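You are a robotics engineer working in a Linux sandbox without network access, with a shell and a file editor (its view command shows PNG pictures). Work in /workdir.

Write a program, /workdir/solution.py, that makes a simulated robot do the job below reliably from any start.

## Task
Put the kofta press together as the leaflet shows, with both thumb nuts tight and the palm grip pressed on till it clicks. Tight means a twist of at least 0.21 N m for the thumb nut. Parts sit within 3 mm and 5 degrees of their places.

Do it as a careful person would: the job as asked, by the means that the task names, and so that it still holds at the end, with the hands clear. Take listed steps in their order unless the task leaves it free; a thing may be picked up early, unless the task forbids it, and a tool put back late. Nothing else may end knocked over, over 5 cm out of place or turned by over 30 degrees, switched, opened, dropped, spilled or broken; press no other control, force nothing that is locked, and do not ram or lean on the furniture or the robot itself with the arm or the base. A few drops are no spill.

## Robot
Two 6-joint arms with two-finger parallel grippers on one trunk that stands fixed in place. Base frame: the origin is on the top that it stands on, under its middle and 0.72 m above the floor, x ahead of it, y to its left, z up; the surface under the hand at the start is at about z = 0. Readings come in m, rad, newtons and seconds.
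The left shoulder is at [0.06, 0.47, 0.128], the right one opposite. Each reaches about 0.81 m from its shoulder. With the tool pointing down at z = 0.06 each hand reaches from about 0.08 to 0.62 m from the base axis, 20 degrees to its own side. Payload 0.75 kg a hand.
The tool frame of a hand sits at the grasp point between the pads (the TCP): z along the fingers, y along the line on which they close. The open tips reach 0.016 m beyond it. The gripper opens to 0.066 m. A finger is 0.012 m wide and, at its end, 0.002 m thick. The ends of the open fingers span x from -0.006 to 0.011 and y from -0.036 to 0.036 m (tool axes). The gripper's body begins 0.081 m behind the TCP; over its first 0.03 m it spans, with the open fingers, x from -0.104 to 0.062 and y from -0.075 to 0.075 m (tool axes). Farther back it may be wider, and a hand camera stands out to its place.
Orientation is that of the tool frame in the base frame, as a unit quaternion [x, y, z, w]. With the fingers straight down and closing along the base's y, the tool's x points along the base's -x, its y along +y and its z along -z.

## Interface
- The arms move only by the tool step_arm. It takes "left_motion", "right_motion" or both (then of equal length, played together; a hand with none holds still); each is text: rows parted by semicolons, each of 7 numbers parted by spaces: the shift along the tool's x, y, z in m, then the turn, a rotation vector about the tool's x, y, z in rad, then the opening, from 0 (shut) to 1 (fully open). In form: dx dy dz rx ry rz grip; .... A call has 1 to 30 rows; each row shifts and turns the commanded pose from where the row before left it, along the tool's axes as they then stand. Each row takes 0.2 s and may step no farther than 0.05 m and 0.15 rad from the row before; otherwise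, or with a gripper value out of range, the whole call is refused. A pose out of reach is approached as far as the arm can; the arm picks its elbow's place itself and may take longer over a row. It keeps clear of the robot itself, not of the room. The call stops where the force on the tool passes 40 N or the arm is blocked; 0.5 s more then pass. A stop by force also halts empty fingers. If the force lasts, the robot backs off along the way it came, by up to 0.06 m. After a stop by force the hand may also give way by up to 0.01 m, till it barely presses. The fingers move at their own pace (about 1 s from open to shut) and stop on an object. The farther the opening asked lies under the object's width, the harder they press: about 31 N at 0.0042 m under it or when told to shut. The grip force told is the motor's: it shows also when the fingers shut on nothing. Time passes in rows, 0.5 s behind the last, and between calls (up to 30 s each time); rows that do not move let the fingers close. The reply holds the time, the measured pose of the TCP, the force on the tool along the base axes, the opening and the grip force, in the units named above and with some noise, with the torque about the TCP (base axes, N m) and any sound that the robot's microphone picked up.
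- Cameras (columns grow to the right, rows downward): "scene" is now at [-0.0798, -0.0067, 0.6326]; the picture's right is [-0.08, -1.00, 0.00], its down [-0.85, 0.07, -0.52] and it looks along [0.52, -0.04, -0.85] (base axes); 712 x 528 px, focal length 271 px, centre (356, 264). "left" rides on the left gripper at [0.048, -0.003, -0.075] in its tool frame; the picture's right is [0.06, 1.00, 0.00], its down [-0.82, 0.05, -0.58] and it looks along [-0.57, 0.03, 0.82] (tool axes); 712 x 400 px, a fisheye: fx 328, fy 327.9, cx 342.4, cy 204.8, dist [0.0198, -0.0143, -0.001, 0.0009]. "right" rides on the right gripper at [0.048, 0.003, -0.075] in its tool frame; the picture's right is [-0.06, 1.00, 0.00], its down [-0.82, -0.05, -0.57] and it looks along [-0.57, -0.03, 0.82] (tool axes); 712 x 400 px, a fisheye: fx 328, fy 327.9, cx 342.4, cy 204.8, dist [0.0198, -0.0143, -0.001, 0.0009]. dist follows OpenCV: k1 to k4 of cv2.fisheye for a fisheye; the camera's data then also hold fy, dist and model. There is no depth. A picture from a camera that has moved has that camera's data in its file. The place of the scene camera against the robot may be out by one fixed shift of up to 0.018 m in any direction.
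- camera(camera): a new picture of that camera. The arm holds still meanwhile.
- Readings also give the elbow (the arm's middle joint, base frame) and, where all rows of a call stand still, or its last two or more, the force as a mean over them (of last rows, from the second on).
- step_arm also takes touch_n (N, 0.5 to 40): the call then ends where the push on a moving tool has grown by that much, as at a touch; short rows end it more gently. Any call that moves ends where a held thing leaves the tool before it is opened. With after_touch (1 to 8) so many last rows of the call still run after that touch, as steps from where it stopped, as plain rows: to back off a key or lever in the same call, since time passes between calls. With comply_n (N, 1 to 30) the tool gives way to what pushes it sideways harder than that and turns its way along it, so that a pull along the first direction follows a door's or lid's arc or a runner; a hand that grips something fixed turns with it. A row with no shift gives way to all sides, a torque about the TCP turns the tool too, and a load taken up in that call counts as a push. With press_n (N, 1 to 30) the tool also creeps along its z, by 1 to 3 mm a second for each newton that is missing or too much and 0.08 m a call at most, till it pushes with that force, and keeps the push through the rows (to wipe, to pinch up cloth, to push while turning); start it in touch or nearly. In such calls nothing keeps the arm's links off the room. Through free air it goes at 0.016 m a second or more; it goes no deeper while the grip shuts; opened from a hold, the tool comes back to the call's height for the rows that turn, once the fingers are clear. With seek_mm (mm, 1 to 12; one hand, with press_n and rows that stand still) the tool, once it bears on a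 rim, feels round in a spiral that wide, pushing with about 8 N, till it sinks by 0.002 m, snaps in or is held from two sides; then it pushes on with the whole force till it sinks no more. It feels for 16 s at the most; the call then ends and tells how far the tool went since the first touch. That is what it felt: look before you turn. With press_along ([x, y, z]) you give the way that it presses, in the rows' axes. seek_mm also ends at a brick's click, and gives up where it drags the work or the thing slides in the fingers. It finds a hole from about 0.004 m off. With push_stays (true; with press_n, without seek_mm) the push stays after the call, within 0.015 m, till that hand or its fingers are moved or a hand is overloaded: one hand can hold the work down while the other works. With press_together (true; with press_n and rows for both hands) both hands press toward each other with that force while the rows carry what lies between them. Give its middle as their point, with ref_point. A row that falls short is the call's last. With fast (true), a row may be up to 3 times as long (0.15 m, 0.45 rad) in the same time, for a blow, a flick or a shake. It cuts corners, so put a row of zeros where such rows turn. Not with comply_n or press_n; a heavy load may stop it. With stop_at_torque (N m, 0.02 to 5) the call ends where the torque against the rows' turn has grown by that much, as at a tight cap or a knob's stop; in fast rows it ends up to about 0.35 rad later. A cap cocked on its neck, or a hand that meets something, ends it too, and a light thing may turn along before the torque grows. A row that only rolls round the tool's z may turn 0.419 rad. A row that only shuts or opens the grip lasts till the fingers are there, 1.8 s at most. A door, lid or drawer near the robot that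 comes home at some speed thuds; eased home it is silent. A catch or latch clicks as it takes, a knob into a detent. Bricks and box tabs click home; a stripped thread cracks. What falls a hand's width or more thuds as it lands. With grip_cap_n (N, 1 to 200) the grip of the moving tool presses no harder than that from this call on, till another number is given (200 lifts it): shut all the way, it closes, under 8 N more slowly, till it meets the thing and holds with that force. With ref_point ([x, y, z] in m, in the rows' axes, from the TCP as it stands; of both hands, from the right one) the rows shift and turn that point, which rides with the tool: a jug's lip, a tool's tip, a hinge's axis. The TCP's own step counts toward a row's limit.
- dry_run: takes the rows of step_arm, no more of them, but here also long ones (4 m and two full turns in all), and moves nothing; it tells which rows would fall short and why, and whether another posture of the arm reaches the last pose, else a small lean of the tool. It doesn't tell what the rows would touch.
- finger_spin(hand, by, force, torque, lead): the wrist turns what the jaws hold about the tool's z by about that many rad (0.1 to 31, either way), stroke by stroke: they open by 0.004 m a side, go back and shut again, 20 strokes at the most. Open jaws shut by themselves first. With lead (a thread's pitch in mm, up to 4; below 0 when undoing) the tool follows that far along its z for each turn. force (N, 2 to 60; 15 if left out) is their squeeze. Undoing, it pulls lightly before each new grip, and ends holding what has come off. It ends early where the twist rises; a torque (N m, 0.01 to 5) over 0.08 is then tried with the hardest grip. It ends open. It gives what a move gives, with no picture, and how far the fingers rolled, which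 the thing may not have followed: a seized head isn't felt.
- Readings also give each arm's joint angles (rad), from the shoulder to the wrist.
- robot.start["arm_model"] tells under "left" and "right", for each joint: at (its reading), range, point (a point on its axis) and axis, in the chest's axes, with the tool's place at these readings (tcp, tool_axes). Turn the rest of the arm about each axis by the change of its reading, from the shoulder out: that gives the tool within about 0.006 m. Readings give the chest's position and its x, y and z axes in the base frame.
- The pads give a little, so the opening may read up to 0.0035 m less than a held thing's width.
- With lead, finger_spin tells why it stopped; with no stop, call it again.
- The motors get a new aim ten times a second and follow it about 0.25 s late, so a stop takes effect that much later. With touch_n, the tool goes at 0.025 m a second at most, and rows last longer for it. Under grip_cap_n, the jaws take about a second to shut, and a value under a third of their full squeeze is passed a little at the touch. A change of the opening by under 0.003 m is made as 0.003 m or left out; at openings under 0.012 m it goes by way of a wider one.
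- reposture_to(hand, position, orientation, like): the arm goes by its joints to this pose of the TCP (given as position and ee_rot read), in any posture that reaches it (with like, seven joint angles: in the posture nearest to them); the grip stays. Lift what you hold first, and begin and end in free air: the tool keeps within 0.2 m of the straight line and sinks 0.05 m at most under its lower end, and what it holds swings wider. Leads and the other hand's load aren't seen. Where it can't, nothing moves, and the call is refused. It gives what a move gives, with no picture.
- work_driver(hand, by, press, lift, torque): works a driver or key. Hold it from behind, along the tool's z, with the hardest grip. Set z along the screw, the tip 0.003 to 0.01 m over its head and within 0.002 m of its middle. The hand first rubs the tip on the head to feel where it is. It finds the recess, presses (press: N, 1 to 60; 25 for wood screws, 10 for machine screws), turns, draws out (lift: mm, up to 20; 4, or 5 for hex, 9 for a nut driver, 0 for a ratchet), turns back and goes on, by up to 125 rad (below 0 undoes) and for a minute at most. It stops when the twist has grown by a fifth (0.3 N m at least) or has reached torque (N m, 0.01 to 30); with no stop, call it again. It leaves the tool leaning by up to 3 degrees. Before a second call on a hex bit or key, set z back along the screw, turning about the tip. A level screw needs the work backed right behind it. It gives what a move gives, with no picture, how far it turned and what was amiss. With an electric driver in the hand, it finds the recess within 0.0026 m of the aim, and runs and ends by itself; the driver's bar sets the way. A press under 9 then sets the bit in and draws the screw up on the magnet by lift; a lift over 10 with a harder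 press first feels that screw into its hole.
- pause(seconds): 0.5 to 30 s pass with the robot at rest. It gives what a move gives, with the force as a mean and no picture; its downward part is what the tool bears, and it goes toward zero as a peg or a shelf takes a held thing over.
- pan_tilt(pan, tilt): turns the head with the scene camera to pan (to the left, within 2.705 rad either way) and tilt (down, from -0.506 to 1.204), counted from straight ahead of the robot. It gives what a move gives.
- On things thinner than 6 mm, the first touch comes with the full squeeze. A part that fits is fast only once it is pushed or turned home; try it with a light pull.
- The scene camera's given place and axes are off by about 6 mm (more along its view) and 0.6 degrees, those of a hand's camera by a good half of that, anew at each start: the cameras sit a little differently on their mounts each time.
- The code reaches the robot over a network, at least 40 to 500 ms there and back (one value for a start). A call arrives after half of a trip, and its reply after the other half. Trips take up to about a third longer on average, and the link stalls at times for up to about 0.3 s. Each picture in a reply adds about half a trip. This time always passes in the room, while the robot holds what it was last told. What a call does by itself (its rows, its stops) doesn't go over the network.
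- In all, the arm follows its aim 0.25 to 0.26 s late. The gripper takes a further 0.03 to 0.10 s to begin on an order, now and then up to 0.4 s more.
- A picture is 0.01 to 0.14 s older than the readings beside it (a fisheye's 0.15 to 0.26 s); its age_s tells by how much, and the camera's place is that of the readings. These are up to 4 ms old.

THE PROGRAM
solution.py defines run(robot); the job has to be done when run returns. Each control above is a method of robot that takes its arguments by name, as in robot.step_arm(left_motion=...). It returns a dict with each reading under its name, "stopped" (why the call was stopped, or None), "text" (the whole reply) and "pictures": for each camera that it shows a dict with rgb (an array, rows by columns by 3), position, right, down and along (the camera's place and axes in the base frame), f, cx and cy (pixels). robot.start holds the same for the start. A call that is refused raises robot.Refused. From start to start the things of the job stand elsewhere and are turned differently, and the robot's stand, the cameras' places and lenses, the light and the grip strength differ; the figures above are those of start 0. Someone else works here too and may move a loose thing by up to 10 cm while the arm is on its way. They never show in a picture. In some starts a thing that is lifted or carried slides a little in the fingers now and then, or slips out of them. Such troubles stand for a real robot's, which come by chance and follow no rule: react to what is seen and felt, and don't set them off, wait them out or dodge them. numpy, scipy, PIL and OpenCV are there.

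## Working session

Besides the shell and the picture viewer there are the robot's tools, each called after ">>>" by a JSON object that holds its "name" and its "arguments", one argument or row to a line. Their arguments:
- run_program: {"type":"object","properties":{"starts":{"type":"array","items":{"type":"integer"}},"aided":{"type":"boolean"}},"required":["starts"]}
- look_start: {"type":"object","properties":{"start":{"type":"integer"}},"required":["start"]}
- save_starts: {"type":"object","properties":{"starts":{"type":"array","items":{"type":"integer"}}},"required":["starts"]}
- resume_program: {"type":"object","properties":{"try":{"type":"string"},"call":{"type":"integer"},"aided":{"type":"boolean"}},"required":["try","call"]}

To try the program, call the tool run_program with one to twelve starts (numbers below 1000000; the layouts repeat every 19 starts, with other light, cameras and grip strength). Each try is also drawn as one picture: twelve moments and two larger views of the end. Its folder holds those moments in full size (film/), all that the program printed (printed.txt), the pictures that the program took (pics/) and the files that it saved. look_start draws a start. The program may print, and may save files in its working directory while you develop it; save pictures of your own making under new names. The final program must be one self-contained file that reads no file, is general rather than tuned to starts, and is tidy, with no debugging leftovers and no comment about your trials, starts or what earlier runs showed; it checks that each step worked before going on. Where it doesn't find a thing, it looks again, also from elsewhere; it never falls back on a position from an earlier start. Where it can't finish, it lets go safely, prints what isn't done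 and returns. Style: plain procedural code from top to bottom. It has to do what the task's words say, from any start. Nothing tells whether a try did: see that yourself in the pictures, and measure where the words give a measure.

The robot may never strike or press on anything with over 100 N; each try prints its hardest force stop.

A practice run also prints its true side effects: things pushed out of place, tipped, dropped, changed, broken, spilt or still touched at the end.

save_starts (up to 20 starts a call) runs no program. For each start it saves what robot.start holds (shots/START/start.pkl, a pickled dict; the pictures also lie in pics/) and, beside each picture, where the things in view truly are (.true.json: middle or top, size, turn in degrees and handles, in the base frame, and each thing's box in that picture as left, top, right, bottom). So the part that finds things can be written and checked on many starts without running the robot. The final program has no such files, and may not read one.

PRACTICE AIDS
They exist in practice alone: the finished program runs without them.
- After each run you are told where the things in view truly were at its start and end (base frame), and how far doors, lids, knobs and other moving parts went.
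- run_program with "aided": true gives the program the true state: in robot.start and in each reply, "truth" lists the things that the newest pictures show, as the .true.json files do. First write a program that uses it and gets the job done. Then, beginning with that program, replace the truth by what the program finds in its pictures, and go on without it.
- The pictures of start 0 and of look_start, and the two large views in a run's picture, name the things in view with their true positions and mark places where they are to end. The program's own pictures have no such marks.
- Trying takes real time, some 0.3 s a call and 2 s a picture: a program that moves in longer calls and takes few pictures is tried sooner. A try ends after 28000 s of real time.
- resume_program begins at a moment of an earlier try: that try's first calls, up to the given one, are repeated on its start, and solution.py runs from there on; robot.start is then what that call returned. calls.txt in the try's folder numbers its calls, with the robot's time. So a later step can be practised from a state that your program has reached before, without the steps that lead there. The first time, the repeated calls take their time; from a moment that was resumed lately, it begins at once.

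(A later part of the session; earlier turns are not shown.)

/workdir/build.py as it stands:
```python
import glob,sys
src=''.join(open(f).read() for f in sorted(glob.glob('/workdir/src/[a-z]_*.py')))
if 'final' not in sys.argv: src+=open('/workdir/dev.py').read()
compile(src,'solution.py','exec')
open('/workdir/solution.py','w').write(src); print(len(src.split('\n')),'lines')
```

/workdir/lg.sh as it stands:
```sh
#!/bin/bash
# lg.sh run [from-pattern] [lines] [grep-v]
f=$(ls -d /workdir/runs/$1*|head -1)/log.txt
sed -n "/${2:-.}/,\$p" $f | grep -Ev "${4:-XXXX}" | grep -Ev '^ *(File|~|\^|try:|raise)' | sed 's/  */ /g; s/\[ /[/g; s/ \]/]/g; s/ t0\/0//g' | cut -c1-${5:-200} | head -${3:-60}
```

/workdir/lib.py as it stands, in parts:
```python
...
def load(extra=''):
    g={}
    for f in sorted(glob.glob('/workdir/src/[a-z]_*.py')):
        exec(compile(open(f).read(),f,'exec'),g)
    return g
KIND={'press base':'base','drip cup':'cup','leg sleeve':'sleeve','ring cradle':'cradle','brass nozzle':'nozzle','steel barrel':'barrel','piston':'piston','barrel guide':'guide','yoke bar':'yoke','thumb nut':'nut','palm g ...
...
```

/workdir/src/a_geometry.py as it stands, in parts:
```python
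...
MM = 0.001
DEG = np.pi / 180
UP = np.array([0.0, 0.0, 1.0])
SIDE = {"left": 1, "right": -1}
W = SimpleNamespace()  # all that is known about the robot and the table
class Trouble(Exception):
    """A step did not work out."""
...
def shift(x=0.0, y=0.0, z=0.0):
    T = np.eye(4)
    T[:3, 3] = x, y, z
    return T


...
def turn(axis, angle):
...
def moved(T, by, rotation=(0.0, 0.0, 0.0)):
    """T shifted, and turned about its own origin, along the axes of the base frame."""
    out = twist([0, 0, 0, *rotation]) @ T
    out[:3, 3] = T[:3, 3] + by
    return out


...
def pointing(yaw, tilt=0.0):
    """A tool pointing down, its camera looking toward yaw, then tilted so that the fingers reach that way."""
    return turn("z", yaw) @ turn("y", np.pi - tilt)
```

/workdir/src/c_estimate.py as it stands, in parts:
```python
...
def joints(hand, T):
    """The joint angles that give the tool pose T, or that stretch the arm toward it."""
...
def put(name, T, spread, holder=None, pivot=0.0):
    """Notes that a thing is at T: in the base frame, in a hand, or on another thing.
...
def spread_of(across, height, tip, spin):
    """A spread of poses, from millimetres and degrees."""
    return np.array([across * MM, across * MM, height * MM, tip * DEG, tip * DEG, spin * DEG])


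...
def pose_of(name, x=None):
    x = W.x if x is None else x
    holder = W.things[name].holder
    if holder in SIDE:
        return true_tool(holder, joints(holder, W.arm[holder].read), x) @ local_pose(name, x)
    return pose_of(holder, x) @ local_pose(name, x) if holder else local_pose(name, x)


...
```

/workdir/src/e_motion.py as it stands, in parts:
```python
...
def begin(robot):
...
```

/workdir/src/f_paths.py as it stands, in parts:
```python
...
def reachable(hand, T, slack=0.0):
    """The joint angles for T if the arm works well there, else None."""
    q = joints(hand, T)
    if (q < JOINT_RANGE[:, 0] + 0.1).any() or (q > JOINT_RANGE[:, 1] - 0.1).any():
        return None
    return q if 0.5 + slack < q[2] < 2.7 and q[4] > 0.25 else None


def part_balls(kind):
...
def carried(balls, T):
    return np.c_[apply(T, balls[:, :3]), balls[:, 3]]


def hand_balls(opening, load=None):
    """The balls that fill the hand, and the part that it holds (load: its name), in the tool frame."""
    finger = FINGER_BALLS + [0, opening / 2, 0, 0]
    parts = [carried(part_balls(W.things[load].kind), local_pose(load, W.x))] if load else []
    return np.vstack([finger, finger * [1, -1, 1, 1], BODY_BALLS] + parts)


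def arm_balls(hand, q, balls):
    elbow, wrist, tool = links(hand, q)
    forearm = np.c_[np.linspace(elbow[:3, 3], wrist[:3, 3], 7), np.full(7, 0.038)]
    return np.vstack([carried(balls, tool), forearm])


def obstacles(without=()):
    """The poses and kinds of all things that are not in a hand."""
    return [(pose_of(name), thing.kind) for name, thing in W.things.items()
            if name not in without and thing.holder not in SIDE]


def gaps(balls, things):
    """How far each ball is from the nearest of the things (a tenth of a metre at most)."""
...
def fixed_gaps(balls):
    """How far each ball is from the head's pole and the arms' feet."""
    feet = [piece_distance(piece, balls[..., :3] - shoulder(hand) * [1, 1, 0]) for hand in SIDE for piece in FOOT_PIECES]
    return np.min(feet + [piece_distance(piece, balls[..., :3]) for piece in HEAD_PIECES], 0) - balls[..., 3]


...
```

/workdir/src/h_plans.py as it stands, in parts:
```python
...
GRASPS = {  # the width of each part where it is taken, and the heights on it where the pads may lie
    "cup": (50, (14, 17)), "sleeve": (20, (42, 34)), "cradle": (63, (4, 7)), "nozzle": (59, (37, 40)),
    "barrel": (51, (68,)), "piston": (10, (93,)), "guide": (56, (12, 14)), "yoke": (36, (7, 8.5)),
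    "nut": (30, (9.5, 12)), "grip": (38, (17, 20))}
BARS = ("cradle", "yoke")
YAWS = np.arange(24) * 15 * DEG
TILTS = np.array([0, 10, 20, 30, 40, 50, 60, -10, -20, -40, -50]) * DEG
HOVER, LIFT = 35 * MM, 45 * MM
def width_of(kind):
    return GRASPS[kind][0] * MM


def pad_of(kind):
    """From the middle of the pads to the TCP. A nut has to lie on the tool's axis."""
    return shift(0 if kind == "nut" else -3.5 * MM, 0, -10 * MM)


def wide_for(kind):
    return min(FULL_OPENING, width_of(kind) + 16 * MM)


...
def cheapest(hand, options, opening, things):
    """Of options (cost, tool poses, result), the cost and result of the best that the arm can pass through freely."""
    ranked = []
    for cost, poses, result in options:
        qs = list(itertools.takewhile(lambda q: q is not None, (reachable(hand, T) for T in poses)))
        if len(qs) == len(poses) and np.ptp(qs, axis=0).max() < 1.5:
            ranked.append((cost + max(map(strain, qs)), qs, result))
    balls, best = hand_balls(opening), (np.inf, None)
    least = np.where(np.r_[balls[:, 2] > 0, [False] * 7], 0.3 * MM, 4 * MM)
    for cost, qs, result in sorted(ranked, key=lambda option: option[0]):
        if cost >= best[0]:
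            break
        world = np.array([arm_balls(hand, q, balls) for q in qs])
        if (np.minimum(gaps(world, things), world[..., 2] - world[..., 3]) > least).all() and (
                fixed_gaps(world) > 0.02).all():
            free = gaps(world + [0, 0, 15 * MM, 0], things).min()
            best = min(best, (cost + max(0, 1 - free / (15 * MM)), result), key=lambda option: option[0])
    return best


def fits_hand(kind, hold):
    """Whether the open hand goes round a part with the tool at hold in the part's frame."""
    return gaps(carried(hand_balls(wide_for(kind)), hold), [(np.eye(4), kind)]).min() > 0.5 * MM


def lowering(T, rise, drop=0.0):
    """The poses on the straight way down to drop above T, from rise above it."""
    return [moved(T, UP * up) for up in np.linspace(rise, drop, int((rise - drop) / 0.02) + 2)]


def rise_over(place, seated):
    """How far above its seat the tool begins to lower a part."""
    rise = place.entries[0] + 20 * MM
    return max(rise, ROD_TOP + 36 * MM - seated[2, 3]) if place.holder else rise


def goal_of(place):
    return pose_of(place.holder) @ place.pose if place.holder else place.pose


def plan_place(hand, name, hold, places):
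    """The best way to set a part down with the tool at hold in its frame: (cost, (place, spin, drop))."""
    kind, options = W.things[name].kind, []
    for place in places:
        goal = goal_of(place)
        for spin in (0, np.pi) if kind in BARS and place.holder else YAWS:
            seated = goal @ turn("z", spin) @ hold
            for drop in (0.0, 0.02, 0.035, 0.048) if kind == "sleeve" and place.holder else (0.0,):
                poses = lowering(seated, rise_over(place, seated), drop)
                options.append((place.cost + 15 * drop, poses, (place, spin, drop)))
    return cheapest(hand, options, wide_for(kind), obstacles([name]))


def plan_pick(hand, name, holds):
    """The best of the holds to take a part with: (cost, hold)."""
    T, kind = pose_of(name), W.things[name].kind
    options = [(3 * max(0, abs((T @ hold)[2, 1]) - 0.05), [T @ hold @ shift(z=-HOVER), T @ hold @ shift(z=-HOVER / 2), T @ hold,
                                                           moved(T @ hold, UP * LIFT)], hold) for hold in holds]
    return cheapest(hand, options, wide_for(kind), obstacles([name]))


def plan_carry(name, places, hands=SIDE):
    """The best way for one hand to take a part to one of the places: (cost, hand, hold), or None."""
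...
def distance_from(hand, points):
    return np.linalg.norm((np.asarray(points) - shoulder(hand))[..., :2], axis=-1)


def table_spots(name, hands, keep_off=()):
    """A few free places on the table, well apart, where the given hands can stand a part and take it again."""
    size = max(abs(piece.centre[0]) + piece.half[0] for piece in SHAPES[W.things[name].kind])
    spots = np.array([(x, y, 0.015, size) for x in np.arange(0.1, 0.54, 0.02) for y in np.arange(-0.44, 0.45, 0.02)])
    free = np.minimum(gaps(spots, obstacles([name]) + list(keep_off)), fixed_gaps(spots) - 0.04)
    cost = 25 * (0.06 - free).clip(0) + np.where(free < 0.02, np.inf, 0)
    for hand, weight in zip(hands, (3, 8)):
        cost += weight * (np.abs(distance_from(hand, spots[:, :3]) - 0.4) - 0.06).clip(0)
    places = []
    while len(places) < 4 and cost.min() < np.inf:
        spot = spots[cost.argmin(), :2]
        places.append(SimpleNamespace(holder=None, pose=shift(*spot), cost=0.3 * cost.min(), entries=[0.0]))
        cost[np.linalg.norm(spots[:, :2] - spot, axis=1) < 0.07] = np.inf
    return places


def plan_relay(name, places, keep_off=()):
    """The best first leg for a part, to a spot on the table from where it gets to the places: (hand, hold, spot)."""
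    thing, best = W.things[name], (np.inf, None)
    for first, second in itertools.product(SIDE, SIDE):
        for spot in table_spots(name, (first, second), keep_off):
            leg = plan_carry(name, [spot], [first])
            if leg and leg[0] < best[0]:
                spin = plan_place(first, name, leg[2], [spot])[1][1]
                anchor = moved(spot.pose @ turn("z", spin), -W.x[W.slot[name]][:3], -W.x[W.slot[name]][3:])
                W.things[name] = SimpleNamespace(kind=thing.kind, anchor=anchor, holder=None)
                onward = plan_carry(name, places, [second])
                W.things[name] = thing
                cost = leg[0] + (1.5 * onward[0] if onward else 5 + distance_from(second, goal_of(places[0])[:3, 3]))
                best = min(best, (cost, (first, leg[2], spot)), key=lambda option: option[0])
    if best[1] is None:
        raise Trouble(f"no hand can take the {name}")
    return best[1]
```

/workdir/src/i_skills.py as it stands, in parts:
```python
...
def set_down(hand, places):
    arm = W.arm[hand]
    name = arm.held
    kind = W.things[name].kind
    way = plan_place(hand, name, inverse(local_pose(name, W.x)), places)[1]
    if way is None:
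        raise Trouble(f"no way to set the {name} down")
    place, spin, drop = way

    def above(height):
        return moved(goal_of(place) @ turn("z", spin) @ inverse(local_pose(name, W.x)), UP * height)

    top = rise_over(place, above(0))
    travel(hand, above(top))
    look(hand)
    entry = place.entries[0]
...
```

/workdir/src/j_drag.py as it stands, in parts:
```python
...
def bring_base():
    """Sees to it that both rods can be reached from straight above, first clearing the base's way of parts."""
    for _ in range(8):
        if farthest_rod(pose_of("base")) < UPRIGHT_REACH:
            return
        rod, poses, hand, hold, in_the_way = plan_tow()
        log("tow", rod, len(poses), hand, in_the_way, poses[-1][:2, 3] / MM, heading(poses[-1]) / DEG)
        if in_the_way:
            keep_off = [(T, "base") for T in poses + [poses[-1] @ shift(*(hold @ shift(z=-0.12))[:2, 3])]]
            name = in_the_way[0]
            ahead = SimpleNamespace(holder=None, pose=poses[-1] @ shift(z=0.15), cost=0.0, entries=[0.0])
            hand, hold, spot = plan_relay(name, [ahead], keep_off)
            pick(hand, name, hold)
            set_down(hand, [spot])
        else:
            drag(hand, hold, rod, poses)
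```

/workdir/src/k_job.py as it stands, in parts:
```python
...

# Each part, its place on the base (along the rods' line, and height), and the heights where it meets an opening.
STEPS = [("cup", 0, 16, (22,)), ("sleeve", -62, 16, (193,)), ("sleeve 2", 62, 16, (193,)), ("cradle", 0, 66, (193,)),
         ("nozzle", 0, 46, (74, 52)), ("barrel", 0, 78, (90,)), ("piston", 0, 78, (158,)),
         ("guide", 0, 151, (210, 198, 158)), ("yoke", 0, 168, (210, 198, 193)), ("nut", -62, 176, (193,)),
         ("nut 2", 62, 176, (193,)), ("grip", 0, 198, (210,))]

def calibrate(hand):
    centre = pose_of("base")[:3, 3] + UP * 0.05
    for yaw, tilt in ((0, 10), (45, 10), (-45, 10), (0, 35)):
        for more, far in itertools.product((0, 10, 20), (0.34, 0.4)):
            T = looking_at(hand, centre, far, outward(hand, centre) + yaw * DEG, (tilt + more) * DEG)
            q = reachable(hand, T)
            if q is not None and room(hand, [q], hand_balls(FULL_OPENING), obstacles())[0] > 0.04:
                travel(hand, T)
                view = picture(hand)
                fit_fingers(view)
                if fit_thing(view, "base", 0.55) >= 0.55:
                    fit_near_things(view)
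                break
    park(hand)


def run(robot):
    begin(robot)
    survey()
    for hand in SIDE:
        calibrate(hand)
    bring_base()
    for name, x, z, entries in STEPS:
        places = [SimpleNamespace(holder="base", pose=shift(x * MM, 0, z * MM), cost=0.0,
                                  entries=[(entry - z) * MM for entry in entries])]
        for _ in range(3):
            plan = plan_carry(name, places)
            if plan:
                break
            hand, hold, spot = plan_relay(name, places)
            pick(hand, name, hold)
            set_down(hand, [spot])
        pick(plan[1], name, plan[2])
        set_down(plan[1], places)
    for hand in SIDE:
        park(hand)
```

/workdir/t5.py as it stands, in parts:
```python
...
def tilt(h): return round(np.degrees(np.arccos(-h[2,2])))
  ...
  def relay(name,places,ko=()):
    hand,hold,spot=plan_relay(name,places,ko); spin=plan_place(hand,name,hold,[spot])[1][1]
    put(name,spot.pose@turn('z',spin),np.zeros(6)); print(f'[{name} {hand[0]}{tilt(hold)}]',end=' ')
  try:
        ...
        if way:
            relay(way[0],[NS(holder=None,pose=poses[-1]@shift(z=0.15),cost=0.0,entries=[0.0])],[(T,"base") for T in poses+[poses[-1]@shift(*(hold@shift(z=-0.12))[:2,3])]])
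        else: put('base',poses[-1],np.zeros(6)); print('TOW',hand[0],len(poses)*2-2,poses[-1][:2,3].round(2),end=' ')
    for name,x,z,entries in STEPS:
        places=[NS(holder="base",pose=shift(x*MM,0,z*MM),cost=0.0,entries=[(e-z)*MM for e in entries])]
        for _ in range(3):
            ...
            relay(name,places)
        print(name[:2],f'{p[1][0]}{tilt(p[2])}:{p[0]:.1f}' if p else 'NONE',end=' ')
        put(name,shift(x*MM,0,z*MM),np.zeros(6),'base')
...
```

```bash
cd /workdir && cat > t8.py <<'E'
import lib,pickle,json,time,sys
from types import SimpleNamespace as NS
g=lib.load(); globals().update(g)
def setup(s):
  begin(NS(start=pickle.load(open(f'shots/{s}/start.pkl','rb'))))
  for t in json.load(open(f'shots/{s}/pics/000_scene.true.json'))['things']:
    k=lib.KIND[t['name']]; n=k if k not in W.things else k+' 2'
    put(n,shift(t['centre'][0],t['centre'][1],t['foot_top_z'][0])@turn('z',t['yaw']*DEG),spread_of(3,0.2,0.05,1))
E
cat > t9.py <<'E'
exec(open('t8.py').read())
L=[]
for s in range(19):
    setup(s)
    for n in W.things:
        if W.things[n].kind in GRASPS: L.append((round(float(min(distance_from(h,pose_of(n)[:3,3]) for h in SIDE)),3),s,n))
L.sort(); print(L[:6]); print(L[-12:])
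setup(2)
pl=[NS(holder="base",pose=shift(0,0,.066),cost=0.0,entries=[.127])]
for n in ('cup','sleeve','sleeve 2'): del W.things[n]
for h in SIDE:
    print(h,distance_from(h,pose_of('base')[:3,3]),[(t,y*15,round(c,1)) for t in (0,10,-10) for y in range(12) for c in [plan_place(h,'cradle',shift(z=.004)@pointing(YAWS[y],t*DEG)@pad_of('x'),pl)[0]] if c<9 and fits_hand('cradle',shift(z=.004)@pointing(YAWS[y],t*DEG)@pad_of('x'))])
for hs in (('left','right'),('left','left')):
  for sp in table_spots('cradle',hs): print(hs,sp.pose[:2,3],round(sp.cost,2),(plan_carry('cradle',[sp],['left']) or [None])[0])
E
python t9.py
```

```text
[(0.141, 8, 'grip'), (0.155, 2, 'guide'), (0.158, 7, 'nozzle'), (0.159, 9, 'nozzle'), (0.168, 8, 'guide'), (0.17, 16, 'guide')]
[(0.623, 10, 'barrel'), (0.629, 13, 'nut 2'), (0.63, 9, 'grip'), (0.631, 3, 'cup'), (0.64, 9, 'nut'), (0.675, 13, 'grip'), (0.683, 17, 'sleeve 2'), (0.684, 5, 'barrel'), (0.692, 10, 'sleeve 2'), (0.696, 7, 'nut 2'), (0.698, 4, 'cup'), (0.752, 12, 'cup')]
left 0.6178195529440614 []
right 0.4293029233536617 [(0, 30, np.float64(0.4)), (0, 45, np.float64(0.4)), (0, 135, np.float64(0.4)), (0, 150, np.float64(0.4))]
('left', 'right') [ 0.44 -0.22] 0.29 None
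('left', 'right') [ 0.44 -0.3 ] 0.36 None
('left', 'right') [ 0.4  -0.38] 0.41 None
('left', 'right') [ 0.5  -0.34] 0.42 None
('left', 'left') [0.38 0.44] 0.08 0.4929877008020671
('left', 'left') [ 0.46 -0.2 ] 1.06 None
('left', 'left') [ 0.54 -0.2 ] 1.2 None
('left', 'left') [ 0.44 -0.28] 1.26 None
```

```bash
cd /workdir && python - <<'E'
p='src/h_plans.py'; s=open(p).read()
a=s.index('def plan_place'); b=s.index('def plan_pick')
s=s[:a]+'''def plan_place(hand, name, hold, places):
    """The best way to set a part down with the tool at hold in its frame: (cost, (place, drop))."""
    kind, options = W.things[name].kind, []
    for place in places:
        seated = goal_of(place) @ hold
        for drop in (0.0, 0.02, 0.035, 0.048) if kind == "sleeve" and place.holder else (0.0,):
            options.append((place.cost + 15 * drop, lowering(seated, rise_over(place, seated), drop), (place, drop)))
    return cheapest(hand, options, wide_for(kind), obstacles([name]))


'''+s[b:]
a=s.index('def table_spots')
s=s[:a]+'''def table_spots(name, hands, keep_off=()):
    """A few free spots on the table where one hand can stand a part and one take it again, each as a list of places."""
    kind, things, found = W.things[name].kind, obstacles([name]) + list(keep_off), []
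    spots = np.array([(x, y, 0.02, width_of(kind) / 2) for x in np.arange(0.1, 0.56, 0.02) for y in np.arange(-0.44, 0.45, 0.02)])
    free = np.minimum(gaps(spots, things), fixed_gaps(spots) - 0.03)
    cost = 20 * (0.07 - free).clip(0) + np.where(free < 0.02, np.inf, 0)
    for hand, weight in zip(hands, (2, 4)):
        way = distance_from(hand, spots[:, :3])
        cost += weight * (np.abs(way - 0.4) - 0.08).clip(0) + np.where(way > 0.72, np.inf, 0)
    while len(found) < 5 and cost.min() < np.inf:
        spot = spots[cost.argmin(), :2]
        poses = [shift(*spot) @ turn("z", yaw) for yaw in YAWS]
        balls = np.array([carried(part_balls(kind), T) for T in poses])
        clear = np.minimum(gaps(balls, things), fixed_gaps(balls)).min(1) > 12 * MM
        if clear.any():
            found.append([SimpleNamespace(holder=None, pose=T, cost=0.5 * cost.min(), entries=[0.0])
                          for T in itertools.compress(poses, clear)])
        cost[np.linalg.norm(spots[:, :2] - spot, axis=1) < (0.06 if clear.any() else 0.01)] = np.inf
    return found


def plan_relay(name, places, keep_off=()):
    """The best first leg for a part, to a spot on the table from where it gets to the places: (hand, hold, spot)."""
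    thing, error, best = W.things[name], W.x[W.slot[name]], (np.inf, None)
    for first, second in sorted(itertools.product(SIDE, SIDE), key=lambda hands: distance_from(
            hands[0], pose_of(name)[:3, 3]) + distance_from(hands[1], goal_of(places[0])[:3, 3])):
        for spot in table_spots(name, (first, second), keep_off):
            leg = plan_carry(name, spot, [first]) if best[0] > 2 else None
            if leg and leg[0] < best[0]:
                there = plan_place(first, name, leg[2], spot)[1][0].pose
                W.things[name] = SimpleNamespace(kind=thing.kind, anchor=moved(there, -error[:3], -error[3:]), holder=None)
                onward = plan_carry(name, places, [second])
                W.things[name] = thing
                cost = leg[0] + (onward[0] if onward else 5 + 10 * distance_from(second, there[:3, 3]))
                best = min(best, (cost, (first, leg[2], spot)), key=lambda option: option[0])
    if best[1] is None:
        raise Trouble(f"no hand can take the {name}")
    return best[1]


'''
s=s.replace('''def plan_place(''','''def places_on_base(name):
    """The place of a part in the press, in each way that it may be turned."""
    x, z, entries = PLACES[name]
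    return [SimpleNamespace(holder="base", pose=shift(x * MM, 0, z * MM) @ turn("z", spin), cost=0.0,
                            entries=[(entry - z) * MM for entry in entries])
            for spin in ((0, np.pi) if name in BARS else YAWS)]


def plan_place(''')
s=s.replace('''BARS = (''','''PLACES = {  # in the leaflet's order: where along the rods' line, how high, and the heights where it meets an opening
    "cup": (0, 16, (22,)), "sleeve": (-62, 16, (193,)), "sleeve 2": (62, 16, (193,)), "cradle": (0, 66, (193,)),
    "nozzle": (0, 46, (74, 52)), "barrel": (0, 78, (90,)), "piston": (0, 78, (158,)), "guide": (0, 151, (210, 198, 158)),
    "yoke": (0, 168, (210, 198, 193)), "nut": (-62, 176, (193,)), "nut 2": (62, 176, (193,)), "grip": (0, 198, (210,))}
BARS = (''')
open(p,'w').write(s)
p='src/i_skills.py'; s=open(p).read()
s=s.replace('place, spin, drop = way','place, drop = way').replace(' @ turn("z", spin)','')
open(p,'w').write(s)
p='src/k_job.py'; s=open(p).read()
a=s.index('# Each part'); b=s.index('def calibrate')
s=s[:a]+s[b:]
a=s.index('    for name, x, z'); b=s.index('        for _ in range(3)')
s=s[:a]+'    for name in PLACES:\n        places = places_on_base(name)\n'+s[b:]
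s=s.replace('[spot])','spot)')
open(p,'w').write(s)
p='src/j_drag.py'; s=open(p).read()
s=s.replace('[spot])','spot)').replace('''ahead = SimpleNamespace(holder=None, pose=poses[-1] @ shift(z=0.15), cost=0.0, entries=[0.0])
            hand, hold, spot = plan_relay(name, [ahead], keep_off)''','''ahead = [SimpleNamespace(holder=None, pose=poses[-1] @ shift(z=0.15) @ turn("z", yaw), cost=0.0, entries=[0.0])
                     for yaw in YAWS]
            hand, hold, spot = plan_relay(name, ahead, keep_off)''')
open(p,'w').write(s)
p='t5.py'; s=open(p).read()
s=s.replace("spin=plan_place(hand,name,hold,[spot])[1][1]","pl=plan_place(hand,name,hold,spot)[1][0]").replace("spot.pose@turn('z',spin)","pl.pose")
s=s.replace("[NS(holder=None,pose=poses[-1]@shift(z=0.15),cost=0.0,entries=[0.0])]","[NS(holder=None,pose=poses[-1]@shift(z=0.15)@turn('z',y),cost=0.0,entries=[0.0]) for y in YAWS]")
s=s.replace("for name,x,z,entries in STEPS:","for name,(x,z,entries) in PLACES.items():").replace('''[NS(holder="base",pose=shift(x*MM,0,z*MM),cost=0.0,entries=[(e-z)*MM for e in entries])]''','places_on_base(name)')
s=s.replace('''print(name[:2],f'{p[1][0]}{tilt(p[2])}:{p[0]:.1f}' if p else 'NONE',end=' ')''','''if not p or p[0]>1.25: print(name[:2],f'{p[1][0]}{tilt(p[2])}:{p[0]:.1f}' if p else 'NONE',end=' ')''')
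open(p,'w').write(s)
E
cat > t9.py <<'E'
exec(open('t8.py').read())
for s,n,h in ((12,'cup','left'),(8,'grip','right')):
  setup(s); k=W.things[n].kind
  for t in (50,60,-60,-50,-40,-20,-10,0):
    best=[]
    for y in YAWS:
      hold=shift(z=GRASPS[k][1][-1]*MM)@pointing(y,t*DEG)@pad_of(k); T=pose_of(n)@hold
      if all(reachable(h,X) is not None for X in (T,T@shift(z=-HOVER),moved(T,UP*LIFT))):
        w=arm_balls(h,joints(h,T),hand_balls(wide_for(k)))
        best.append((round(gaps(w,obstacles([n])).min()/MM),round((w[:,2]-w[:,3]).min()/MM),round(fixed_gaps(w).min()/MM)))
    print(s,t,fits_hand(k,hold),best[:8])
E
python t9.py; export OMP_NUM_THREADS=1; (python t5.py 2 3 > a.txt 2>&1 & python t5.py 10 18 > b.txt 2>&1; wait); cat a.txt b.txt
```

```text
12 50 True []
12 60 True [(39, 3, 182), (17, 3, 183)]
12 -60 True [(28, -24, 182), (-32, -24, 182)]
12 -50 True []
12 -40 True []
12 -20 True []
12 -10 True []
12 0 True []
8 50 True [(60, 13, -4), (80, 13, -8), (99, 13, -11), (100, 13, -11), (100, 13, -8), (83, 13, -5), (62, 13, -1), (44, 13, 0)]
8 60 True [(60, 6, -3), (84, 6, -8), (100, 6, -11), (73, 6, -12), (75, 6, -10), (71, 6, -5)]
8 -60 True [(43, -21, -13), (68, -21, -11), (68, -21, -5), (38, -21, -2), (7, -21, 3), (3, -21, 9), (-4, -21, 16), (-36, -21, 19)]
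8 -50 True [(46, 6, -12), (100, 6, -10), (88, 6, -5), (40, 6, -2), (11, 6, 3), (7, 6, 9), (3, 6, 16), (-23, 6, 19)]
8 -40 True [(100, 13, -8), (84, 13, -5), (52, 13, -2), (30, 13, 3), (27, 13, 9), (14, 13, 16), (-18, 13, 19), (3, 13, 11)]
8 -20 True [(81, 13, -6), (71, 13, -3), (68, 13, 3), (53, 13, 10), (23, 13, 17), (5, 13, 19), (15, 13, 12), (44, 13, 5)]
8 -10 True [(77, 14, -3), (81, 14, 1), (58, 14, 8), (35, 14, 14), (23, 14, 13), (30, 14, 11), (51, 14, 3), (77, 14, -3)]
8 0 True []
2: [cup l0] [cradle l0] [nut l10]  13s
3: [cradle l0]  9s
10: TOW l 8 [ 0.31 -0.14] sl l50:1.3 sl l50:1.4 [cradle l0] [yoke l0]  11s
18: [nut 2 r0] TOW r 30 [ 0.45 -0.28] [cradle l0] [yoke l10]  19s
```

```bash
cd /workdir && sed -i 's/TILTS = np.array(\[0, 10, 20, 30, 40, 50, 60,/TILTS = np.array([0, 10, 20, 30, 40, 50, 56, 62,/; s/fixed_gaps(world) > 0.02/fixed_gaps(world) > 0.01/' src/h_plans.py && export OMP_NUM_THREADS=1; (python t5.py 12 > a.txt 2>&1 & python t5.py 8 > b.txt 2>&1; wait); cat a.txt b.txt; python build.py
```

```text
12: cu l56:1.6 [nut l20] [nut 2 r20]  13s
8: TOW r 24 [ 0.44 -0.18] [sleeve l0] [cradle l0] no r40:1.8 [yoke l0]  22s
1441 lines
```

>>> {"name": "run_program", "arguments": {
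  "starts": [16,4,15],
  "aided": true
}}

```text
start 16: the program ran to its end; ended at 497 s after 224 calls; force stops 0; side effects: press nozzle is still touched; picture: runs/013_start16/film.png
truly, at the start (base frame, m): press base middle [0.149, -0.126, 0.096], turned -167.0 degrees; drip cup middle [0.326, -0.166, 0.01], turned 7.0 degrees; leg sleeve middle [0.129, 0.101, 0.025], turned -50.0 degrees; leg sleeve middle [0.374, 0.033, 0.025], turned -32.0 degrees; ring cradle middle [0.281, 0.193, 0.02], turned -94.0 degrees; brass nozzle middle [0.263, 0.38, 0.022], turned -161.0 degrees; steel barrel middle [0.451, 0.044, 0.04], turned -171.0 degrees; piston middle [0.297, -0.069, 0.066], turned 48.0 degrees; barrel guide middle [0.053, -0.3, 0.009], turned 141.0 degrees; yoke bar middle [0.371, 0.186, 0.02], turned -94.0 degrees; thumb nut middle [0.223, -0.307, 0.007], turned 54.0 degrees; thumb nut middle [0.37, -0.319, 0.007], turned 48.0 degrees; palm grip middle [0.362, -0.388, 0.014], turned -34.0 degrees; wooden rest middle [0.321, 0.19, 0.008], turned -94.0 degrees; drying board middle [0.175, 0.24, 0.022], turned -90.0 degrees; leaflet middle [0.561, 0.313, 0.133], turned -89.0 degrees
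truly, at the end (base frame, m): press base middle [0.149, -0.126, 0.096], turned -167.0 degrees; drip cup middle [0.15, -0.125, 0.026], turned 13.0 degrees; leg sleeve middle [0.21, -0.112, 0.041], turned -94.0 degrees; leg sleeve middle [0.089, -0.139, 0.041], turned 31.0 degrees; ring cradle middle [0.15, -0.126, 0.07], turned -167.0 degrees; brass nozzle middle [0.262, 0.381, 0.066], turned -161.0 degrees; steel barrel middle [0.451, 0.044, 0.04], turned -171.0 degrees; piston middle [0.297, -0.069, 0.066], turned 48.0 degrees; barrel guide middle [0.053, -0.3, 0.009], turned 141.0 degrees; yoke bar middle [0.371, 0.187, 0.02], turned -95.0 degrees; thumb nut middle [0.223, -0.307, 0.007], turned 54.0 degrees; thumb nut middle [0.37, -0.319, 0.007], turned 48.0 degrees; palm grip middle [0.362, -0.388, 0.014], turned -34.0 degrees; drying board middle [0.175, 0.24, 0.022], turned -90.0 degrees; wooden rest middle [0.321, 0.191, 0.008], turned -95.0 degrees; leaflet middle [0.561, 0.313, 0.133], turned -89.0 degrees
ouble(f"no way to set the {name} down")
<run_path>.Trouble: no way to set the nozzle down

start 4: the program ran to its end; ended at 733 s after 391 calls; force stops 0; side effects: press lid is still touched; picture: runs/013_start4/film.png
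truly, at the start (base frame, m): press base middle [0.393, 0.051, 0.096], turned -22.0 degrees; drip cup middle [0.622, -0.056, 0.01], turned 154.0 degrees; leg sleeve middle [0.237, 0.046, 0.025], turned -179.0 degrees; leg sleeve middle [0.199, 0.335, 0.037], turned -40.0 degrees; ring cradle middle [0.441, 0.296, 0.02], turned -97.0 degrees; brass nozzle middle [0.229, 0.123, 0.022], turned -77.0 degrees; steel barrel middle [0.461, -0.461, 0.04], turned 4.0 degrees; piston middle [0.386, -0.15, 0.066], turned -116.0 degrees; barrel guide middle [0.391, -0.299, 0.009], turned -115.0 degrees; yoke bar middle [0.53, 0.285, 0.02], turned -97.0 degrees; thumb nut middle [0.178, -0.071, 0.007], turned 162.0 degrees; thumb nut middle [0.546, -0.278, 0.007], turned 2.0 degrees; palm grip middle [0.525, -0.112, 0.014], turned 40.0 degrees; drying board middle [0.255, 0.323, 0.022], turned -56.0 degrees; wooden rest middle [0.481, 0.291, 0.008], turned -97.0 degrees; leaflet middle [0.687, 0.324, 0.133], turned -89.0 degrees
truly, at the end (base frame, m): press base middle [0.347, 0.101, 0.096], turned 6.0 degrees; drip cup middle [0.347, 0.101, 0.026], turned -173.0 degrees; leg sleeve middle [0.286, 0.095, 0.041], turned 119.0 degrees; leg sleeve middle [0.409, 0.108, 0.041], turned 66.0 degrees; ring cradle middle [0.348, 0.102, 0.07], turned -174.0 degrees; brass nozzle middle [0.347, 0.102, 0.068], turned -54.0 degrees; steel barrel middle [0.348, 0.104, 0.118], turned -128.0 degrees; piston middle [0.348, 0.105, 0.144], turned 7.0 degrees; barrel guide middle [0.348, 0.107, 0.185], turned 170.0 degrees; yoke bar middle [0.53, 0.285, 0.02], turned -97.0 degrees; thumb nut middle [0.178, -0.071, 0.007], turned 162.0 degrees; thumb nut middle [0.546, -0.278, 0.007],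 turned 2.0 degrees; palm grip middle [0.525, -0.112, 0.014], turned 40.0 degrees; wooden rest middle [0.481, 0.291, 0.008], turned -97.0 degrees; drying board middle [0.255, 0.323, 0.022], turned -56.0 degrees; leaflet middle [0.687, 0.324, 0.133], turned -89.0 degrees
set_down
    raise Trouble(f"the {name} is stuck")
<run_path>.Trouble: the guide is stuck

start 15: the program ran to its end; ended at 1154 s after 533 calls; force stops 0; side effects: none; picture: runs/013_start15/film.png
truly, at the start (base frame, m): press base middle [0.298, 0.022, 0.096], turned 74.0 degrees; drip cup middle [0.506, -0.14, 0.01], turned -5.0 degrees; leg sleeve middle [0.149, 0.153, 0.025], turned 2.0 degrees; leg sleeve middle [0.188, 0.007, 0.025], turned -1.0 degrees; ring cradle middle [0.339, 0.229, 0.02], turned -77.0 degrees; brass nozzle middle [0.125, 0.267, 0.022], turned 27.0 degrees; steel barrel middle [0.123, -0.005, 0.04], turned -72.0 degrees; piston middle [0.396, -0.392, 0.066], turned 71.0 degrees; barrel guide middle [0.229, -0.398, 0.009], turned -49.0 degrees; yoke bar middle [0.427, 0.249, 0.02], turned -77.0 degrees; thumb nut middle [0.087, -0.226, 0.007], turned 156.0 degrees; thumb nut middle [0.373, -0.133, 0.007], turned -169.0 degrees; palm grip middle [0.181, -0.168, 0.014], turned -39.0 degrees; wooden rest middle [0.378, 0.238, 0.008], turned -77.0 degrees; drying board middle [0.225, 0.29, 0.022], turned -90.0 degrees; leaflet middle [0.615, 0.334, 0.133], turned -84.0 degrees
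truly, at the end (base frame, m): press base middle [0.298, 0.022, 0.096], turned 74.0 degrees; drip cup middle [0.298, 0.021, 0.026], turned -136.0 degrees; leg sleeve middle [0.281, -0.038, 0.041], turned -8.0 degrees; leg sleeve middle [0.315, 0.081, 0.041], turned 51.0 degrees; ring cradle middle [0.298, 0.021, 0.07], turned -106.0 degrees; brass nozzle middle [0.298, 0.021, 0.068], turned -91.0 degrees; steel barrel middle [0.299, 0.022, 0.118], turned -46.0 degrees; piston middle [0.298, 0.021, 0.144], turned 87.0 degrees; barrel guide middle [0.299, 0.021, 0.16], turned 179.0 degrees; yoke bar middle [0.298, 0.021, 0.172], turned -106.0 degrees; thumb nut middle [0.281, -0.038, 0.188], turned 156.0 degrees; thumb nut middle [0.315, 0.081, 0.189], turned -15.0 degrees; palm grip middle [0.298, 0.021, 0.212], turned -16.0 degrees; drying board middle [0.225, 0.29, 0.022], turned -90.0 degrees
```

```bash
cd /workdir && ./lg.sh 013_start15 "PICK nut " 75 "steer z=[0-9]{1,2}\." 420
```

```text
 384 PICK nut right tilt 0 q=[1.5 -0.1 2.4 -0. 0.8 0.] cpu 97 real 1014
 386 travel left [270. 560. 340.] tilt 10 miss [3.2 -3.1 0.4]
 388 travel right [87. -226. 54.5] tilt 0 miss [0.1 -2.4 -0.4]
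 389 pic 90 right base:0.84 e[0 -1 0]; nut:0.80 e[0 0 0];
 392 pic 91 right nut:0.83 e[0 -1 0];
 396 grip 0 -> 27.0 32.8N
 398 pic 92 right nut:0.78 e[0 0 1] L[-1. 0.1 -0.2 -0.2 -0.3 0.]; nut:0.77 e[0 0 0] t1/0 L[-1.3 0.2 0.2 -0.8 -1. -0.];
 398 SET_DOWN right
 400 travel right [280.9 -38.8 231.3] tilt 0 miss [1.6 -1.6 2.6]
 401 pic 93 right base:0.80 e[0 -1 0]; nut:0.80 e[0 -1 0] t1/0 L[-1.1 0.1 -0.2 0. 0. 0.]; nut:0.79 e[0 -1 0] t1/0 L[-1.1 0.1 -0.1 0.2 0.2 0.];
 402 steer z=223.3 miss [-2.3 0.1 2.9 0.3 -0.3 0.1] trim [3 -8 2 -4 0 0] Fz 2.9
 403 steer z=219.3 miss [-1.3 -0.1 1.3 0.3 -0.2 0.4] trim [4 -11 6 -4 -3 -1] Fz 1.6
 404 pic 94 right base:0.75 e[0 -1 0]; nut:0.81 e[0 0 1] L[-0.9 0.1 -0.4 0.1 0. -0.]; nut:0.79 e[0 0 1] t1/0 L[-0.9 0.1 -0.4 0.7 0.2 -0.];
 405 steer z=217.1 miss [-0.1 -0. -0. 0. 0. 0.1] trim [4 -11 7 -3 -3 -3] Fz 1.7
 406 pic 95 right base:0.77 e[0 -1 0]; nut:0.83 e[0 0 1] L[-0.9 0.1 -0.4 0.2 0. -0.]; nut:0.81 e[0 0 1] t1/0 L[-0.8 0.1 -0.5 0.8 0.3 -0.];
 407 steer z=211.1 miss [-0.1 0.2 0.4 0.1 0.1 -0.1] trim [4 -11 7 -3 -3 -3] Fz 2.0
 408 steer z=209.1 miss [-0.1 -0.2 0.9 0.1 0.1 -0.1] trim [4 -11 7 -3 -3 -3] Fz 2.5
 409 steer z=207.1 miss [-0.1 -0.3 1.1 0.1 0.1 -0.2] trim [4 -11 7 -3 -3 -3] Fz 3.0
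 410 steer z=205.1 miss [0. 0. 2.6 0.3 -0. -0.] trim [4 -11 7 -3 -3 -3] Fz 2.8
 411 pic 96 right base:0.74 e[0 -1 0]; nut:0.85 e[0 0 1] L[-0.6 0.1 -0.4 0. 0.2 -0.]; nut:0.85 e[0 -1 2] t1/0 L[-0.4 0.2 -0.7 0.1 0.7 -0.];
 412 >> finger_spin None ['fingers rolled: 4.014', 'strokes: 4']
 412 None {'stopped': None, 'clock': 788.1, 'chest position': [0.0001, -0.0001, 0.1279], 'chest axes': [[1.0, 0.0, 0.0], [0.0, 1.0, 0.0], [0.0, 0.0, 1.0]], 'head pan, tilt': [-0.208, 0.979], 'fingers rolled': 4.014, 'strokes': 4, 'pictures': {}} [-0.7 -0.8 3.1 1. 0.5 172.3] [2.4 5. 0.7] [-0.03, -0.04, -0.03] [1.059, 0.463, 0.0, 1.03, 0.08, 1.679, 3.06] 0.066
 413 pic 97 right 
 413 [{'name': 'thumb nut', 'centre': [0.281, -0.038, 0.19], 'size': [0.03, 0.03, 0.014], 'yaw': -109.0, 'tilt': 0, 'foot_top_z': [0.183, 0.197]}, {'name': 'thumb nut', 'centre': [0.373, -0.133, 0.007], 'size': [0.03, 0.03, 0.014], 'yaw': -169.0, 'tilt': 0, 'foot_top_z': [0.0, 0.014]}]
 414 >> finger_spin None ['fingers rolled: 1.449', 'strokes: 2']
 414 None {'stopped': None, 'clock': 850.5, 'chest position': [0.0001, -0.0001, 0.1279], 'chest axes': [[1.0, 0.0, 0.0], [0.0, 1.0, 0.0], [0.0, 0.0, 1.0]], 'head pan, tilt': [-0.208, 0.979], 'fingers rolled': 1.449, 'strokes': 2, 'pictures': {}} [0.8 -0.9 0.2 0.5 -0.6 114.3] [-2.7 -6.8 -3.2] [0.05, -0.01, 0.0] [1.063, 0.456, 0.0, 1.033, 0.08, 1.676, 2.051] 0.066
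 415 pic 98 right 
 415 [{'name': 'thumb nut', 'centre': [0.281, -0.038, 0.189], 'size': [0.03, 0.03, 0.014], 'yaw': -169.0, 'tilt': 0, 'foot_top_z': [0.182, 0.196]}, {'name': 'thumb nut', 'centre': [0.373, -0.133, 0.007], 'size': [0.03, 0.03, 0.014], 'yaw': -169.0, 'tilt': 0, 'foot_top_z': [0.0, 0.014]}]
 416 >> finger_spin the grip shut on nothing ['fingers rolled: 6.824', 'strokes: 5', 'stopped: the grip shut on nothing']
 416 the grip shut on nothing {'stopped': 'the grip shut on nothing', 'clock': 907.9, 'chest position': [0.0001, -0.0001, 0.1279], 'chest axes': [[1.0, 0.0, 0.0], [0.0, 1.0, 0.0], [0.0, 0.0, 1.0]], 'head pan, tilt': [-0.208, 0.979], 'fingers rolled': 6.824, 'strokes': 5, 'pictures': {}} [-6.9 8.1 3.2 1.4 0.9 112.4] [-5.9 -9.8 -3.4] [0.06, -0.08, 0.05] [1.045, 0.456, 0.0, 1.042, 0.066, 1.688, 2.0] 0.0265
 417 pic 99 right 
 417 [{'name': 'thumb nut', 'centre': [0.281, -0.038, 0.188], 'size': [0.03, 0.03, 0.014], 'yaw': 155.0, 'tilt': 0, 'foot_top_z': [0.181, 0.195]}, {'name': 'thumb nut', 'centre': [0.373, -0.133, 0.007], 'size': [0.03, 0.03, 0.014], 'yaw': -169.0, 'tilt': 0, 'foot_top_z': [0.0, 0.014]}]
 418 pic 100 right base:0.65 e[0 -1 0]; nut:0.50 e[3 -6 -11] t2/0 L[2.8 -0.7 0.7 0.1 0.2 0.]; nut:0.45 e[6 -8 -10] t2/0 L[0. 0. 0. 0. 0. 0.];
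 420 grip 46 -> 45.8 0.1N
 421 steer z=220.4 miss [-2.1 -0. -3.7 -1.1 0.7 -0.2] trim [5 -6 3 -3 2 0] Fz -3.9
 422 pic 101 right base:0.78 e[0 -1 0]; nut:0.86 e[0 0 -2] L[0.6 -0.1 3.4 -0.1 0.3 -0.];
 423 steer z=227.4 miss [-2.1 0. -2.8 -0.8 0.6 -0.2] trim [5 -6 3 -3 2 0] Fz -4.6
 423 PICK nut 2 right tilt 10 q=[0.8 0.4 1.7 -0. 0.8 0.1] cpu 104 real 1454
 424 travel right [367.1 -138.1 53.8] tilt 10 miss [-3.6 -3.6 -3.3]
 425 pic 102 right base:0.69 e[0 -1 0]; nut 2:0.86 e[0 0 0];
 428 pic 103 right base:0.61 e[0 -1 0]; nut 2:0.85 e[0 1 0];
 432 grip 0 -> 26.8 32.8N
 434 pic 104 right base:0.64 e[0 -1 0]; nut 2:0.88 e[0 0 0] t1/1 L[-0.7 -0.1 0.1 -0. 0. 0.]; nut 2:0.87 e[0 0 0] t0/1 L[-0.8 -0. 0.3 -0.3 -0. 0.1];
 434 SET_DOWN right
 437 travel right [159.2 77.3 38.4] tilt 10 miss [-5.6 -1.2 2.4]
 438 pic 105 right base:0.76 e[0 -1 0]; nut 2:0.89 e[-1 0 1] t1/1 L[-0.6 -0.1 -0.1 -0. 0.1 0.]; nut 2:0.89 e[-1 0 1] t1/1 L[-0.5 -0.1 -0.2 -0.1 0.4 0.];
 441 pic 106 right base:0.79 e[0 -1 0]; nut 2:0.93 e[-1 0 1] L[-0.6 -0.1 -0.1 -0. 0.2 0.]; nut 2:0.93 e[-1 0 1] L[-0.5 -0.1 -0.2 -0.1 0.4 0.];
 447 pic 107 right base:0.78 e[0 -1 0]; nut 2:0.92 e[-2 0 1] L[-0.5 -0. -0.2 0.1 0.2 -0.]; nut 2:0.93 e[-2 -1 1] L[-0.4 -0. -0.3 0.1 0.5 -0.];
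 449 pic 108 right base:0.77 e[0 -1 0]; nut 2:0.94 e[-2 0 1] L[-0.6 -0.1 -0.1 0. 0.1 -0.]; nut 2:0.94 e[-2 0 1] L[-0.5 -0.1 -0.1 -0. 0.3 0.];
 451 grip 46 -> 46.0 0.1N
 453 pic 109 right base:0.70 e[0 -1 0]; nut 2:0.82 e[-2 -1 1];
 454 PICK nut 2 left tilt 0 q=[1.3 0.3 1.8 -0. 1. 0.] cpu 110 real 1516
 457 travel right [270. -560. 340.] tilt 10 miss [1.7 -0.4 10.5]
 459 travel left [160.4 80.2 55.3] tilt 0 miss [2. 0.3 -2.7]
 460 pic 110 left base:0.85 e[0 -1 0]; nut 2:0.86 e[-1 0 1];
 463 pic 111 left base:0.80 e[0 -1 0]; nut 2:0.82 e[-1 0 0];
 467 grip 0 -> 27.6 32.8N
 469 pic 112 left base:0.83 e[0 -1 0]; nut 2:0.87 e[-1 0 0] t1/1 L[-1.3 0.3 -0.3 -0. 0.2 0.]; nut 2:0.88 e[-1 0 0] t1/1 L[-1.3 0.3 -0.3 0. 0.3 -0.];
 469 SET_DOWN left
 470 travel left [313.5 82.1 232.3] tilt 0 miss [-1.2 -0.7 1.5]
 471 pic 113 left base:0.82 e[0 -1 0]; nut 2:0.78 e[0 0 1] L[-1.4 0.3 -0.2 -0.1 0.2 0.]; nut 2:0.77 e[0 0 1] t1/0 L[-1.3 0.3 -0.2 -0.2 0.5 -0.];
 472 steer z=224.4 miss [0.8 1.3 2.6 -0.4 -0.4 0.3] trim [-1 -3 1 1 -6 0] Fz 2.9
 473 steer z=220.4 miss [-0.2 0.9 0. -0.3 -0.3 -0.] trim [-1 -7 7 0 -11 0] Fz 1.7
 474 pic 114 left base:0.81 e[0 -1 0]; nut 2:0.81 e[-1 0 1] L[-1.4 0.3 -0.2 -0.1 0.1 0.]; nut 2:0.79 e[-1 0 1] L[-1.4 0.3 -0.1 -0.4 0.2 -0.];
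 475 steer z=218.4 miss [-0. 0.4 0.3 0. -0.1 -0.] trim [-1 -8 8 -1 -12 0] Fz 0.2
 476 pic 115 left base:0.78 e[0 -1 0]; nut 2:0.84 e[0 -1 1] L[-1.4 0.3 -0.3 -0.1 0.1 0.]; nut 2:0.84 e[0 -1 1] L[-1.5 0.3 -0.1 -0.5 0.1 -0.];
 477 steer z=212.4 miss [-0.1 0.5 -0.2 0.1 -0. 0.1] trim [-1 -8 8 -1 -12 0] Fz 0.4
 478 steer z=210.4 miss [-0.1 0.4 0.8 0.1 -0. 0.1] trim [-1 -8 8 -1 -12 0] Fz 2.8
 479 steer z=208.4 miss [-0.3 0.7 0.8 0.1 -0. 0.1] trim [-1 -8 8 -1 -12 0] Fz 2.4
 480 steer z=206.4 miss [-0.4 0.6 1.4 0.2 0.1 0.1] trim [-1 -8 8 -1 -12 0] Fz 1.9
 481 pic 116 left base:0.81 e[0 -1 0]; nut 2:0.91 e[0 -1 0] L[-1. 0.3 -0.1 0. 0.4 0.]; nut 2:0.92 e[0 -1 0] t1/0 L[-0.9 0.2 -0.2 0.5 1.2 -0.];
 482 >> finger_spin None ['fingers rolled: 10.943', 'strokes: 7']
 482 None {'stopped': None, 'clock': 1077.7, 'chest position': [0.0001, -0.0001, 0.1279], 'chest axes': [[1.0, 0.0, 0.0], [0.0, 1.0, 0.0], [0.0, 0.0, 1.0]], 'head pan, tilt': [-0.208, 0.979], 'fingers rolled': 10.943, 'strokes': 7, 'pictures': {}} [-2.4 3.8 -16.2 -1.8 1.4 156.2] [-0.4 3.5 -0.5] [-0.1, -0.02, -0.01] [1.042, 0.394, 0.0, 1.098, -0.122, 1.621, -2.786] 0.0432
 483 pic 117 left 
 483 [{'name': 'thumb nut', 'centre': [0.281, -0.038, 0.188], 'size': [0.03, 0.03, 0.014], 'yaw': 156.0, 'tilt': 0, 'foot_top_z': [0.181, 0.195]}, {'name': 'thumb nut', 'centre': [0.315, 0.081, 0.189], 'size': [0.03, 0.03, 0.014], 'yaw': -13.0, 'tilt': 0, 'foot_top_z': [0.182, 0.196]}]
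```

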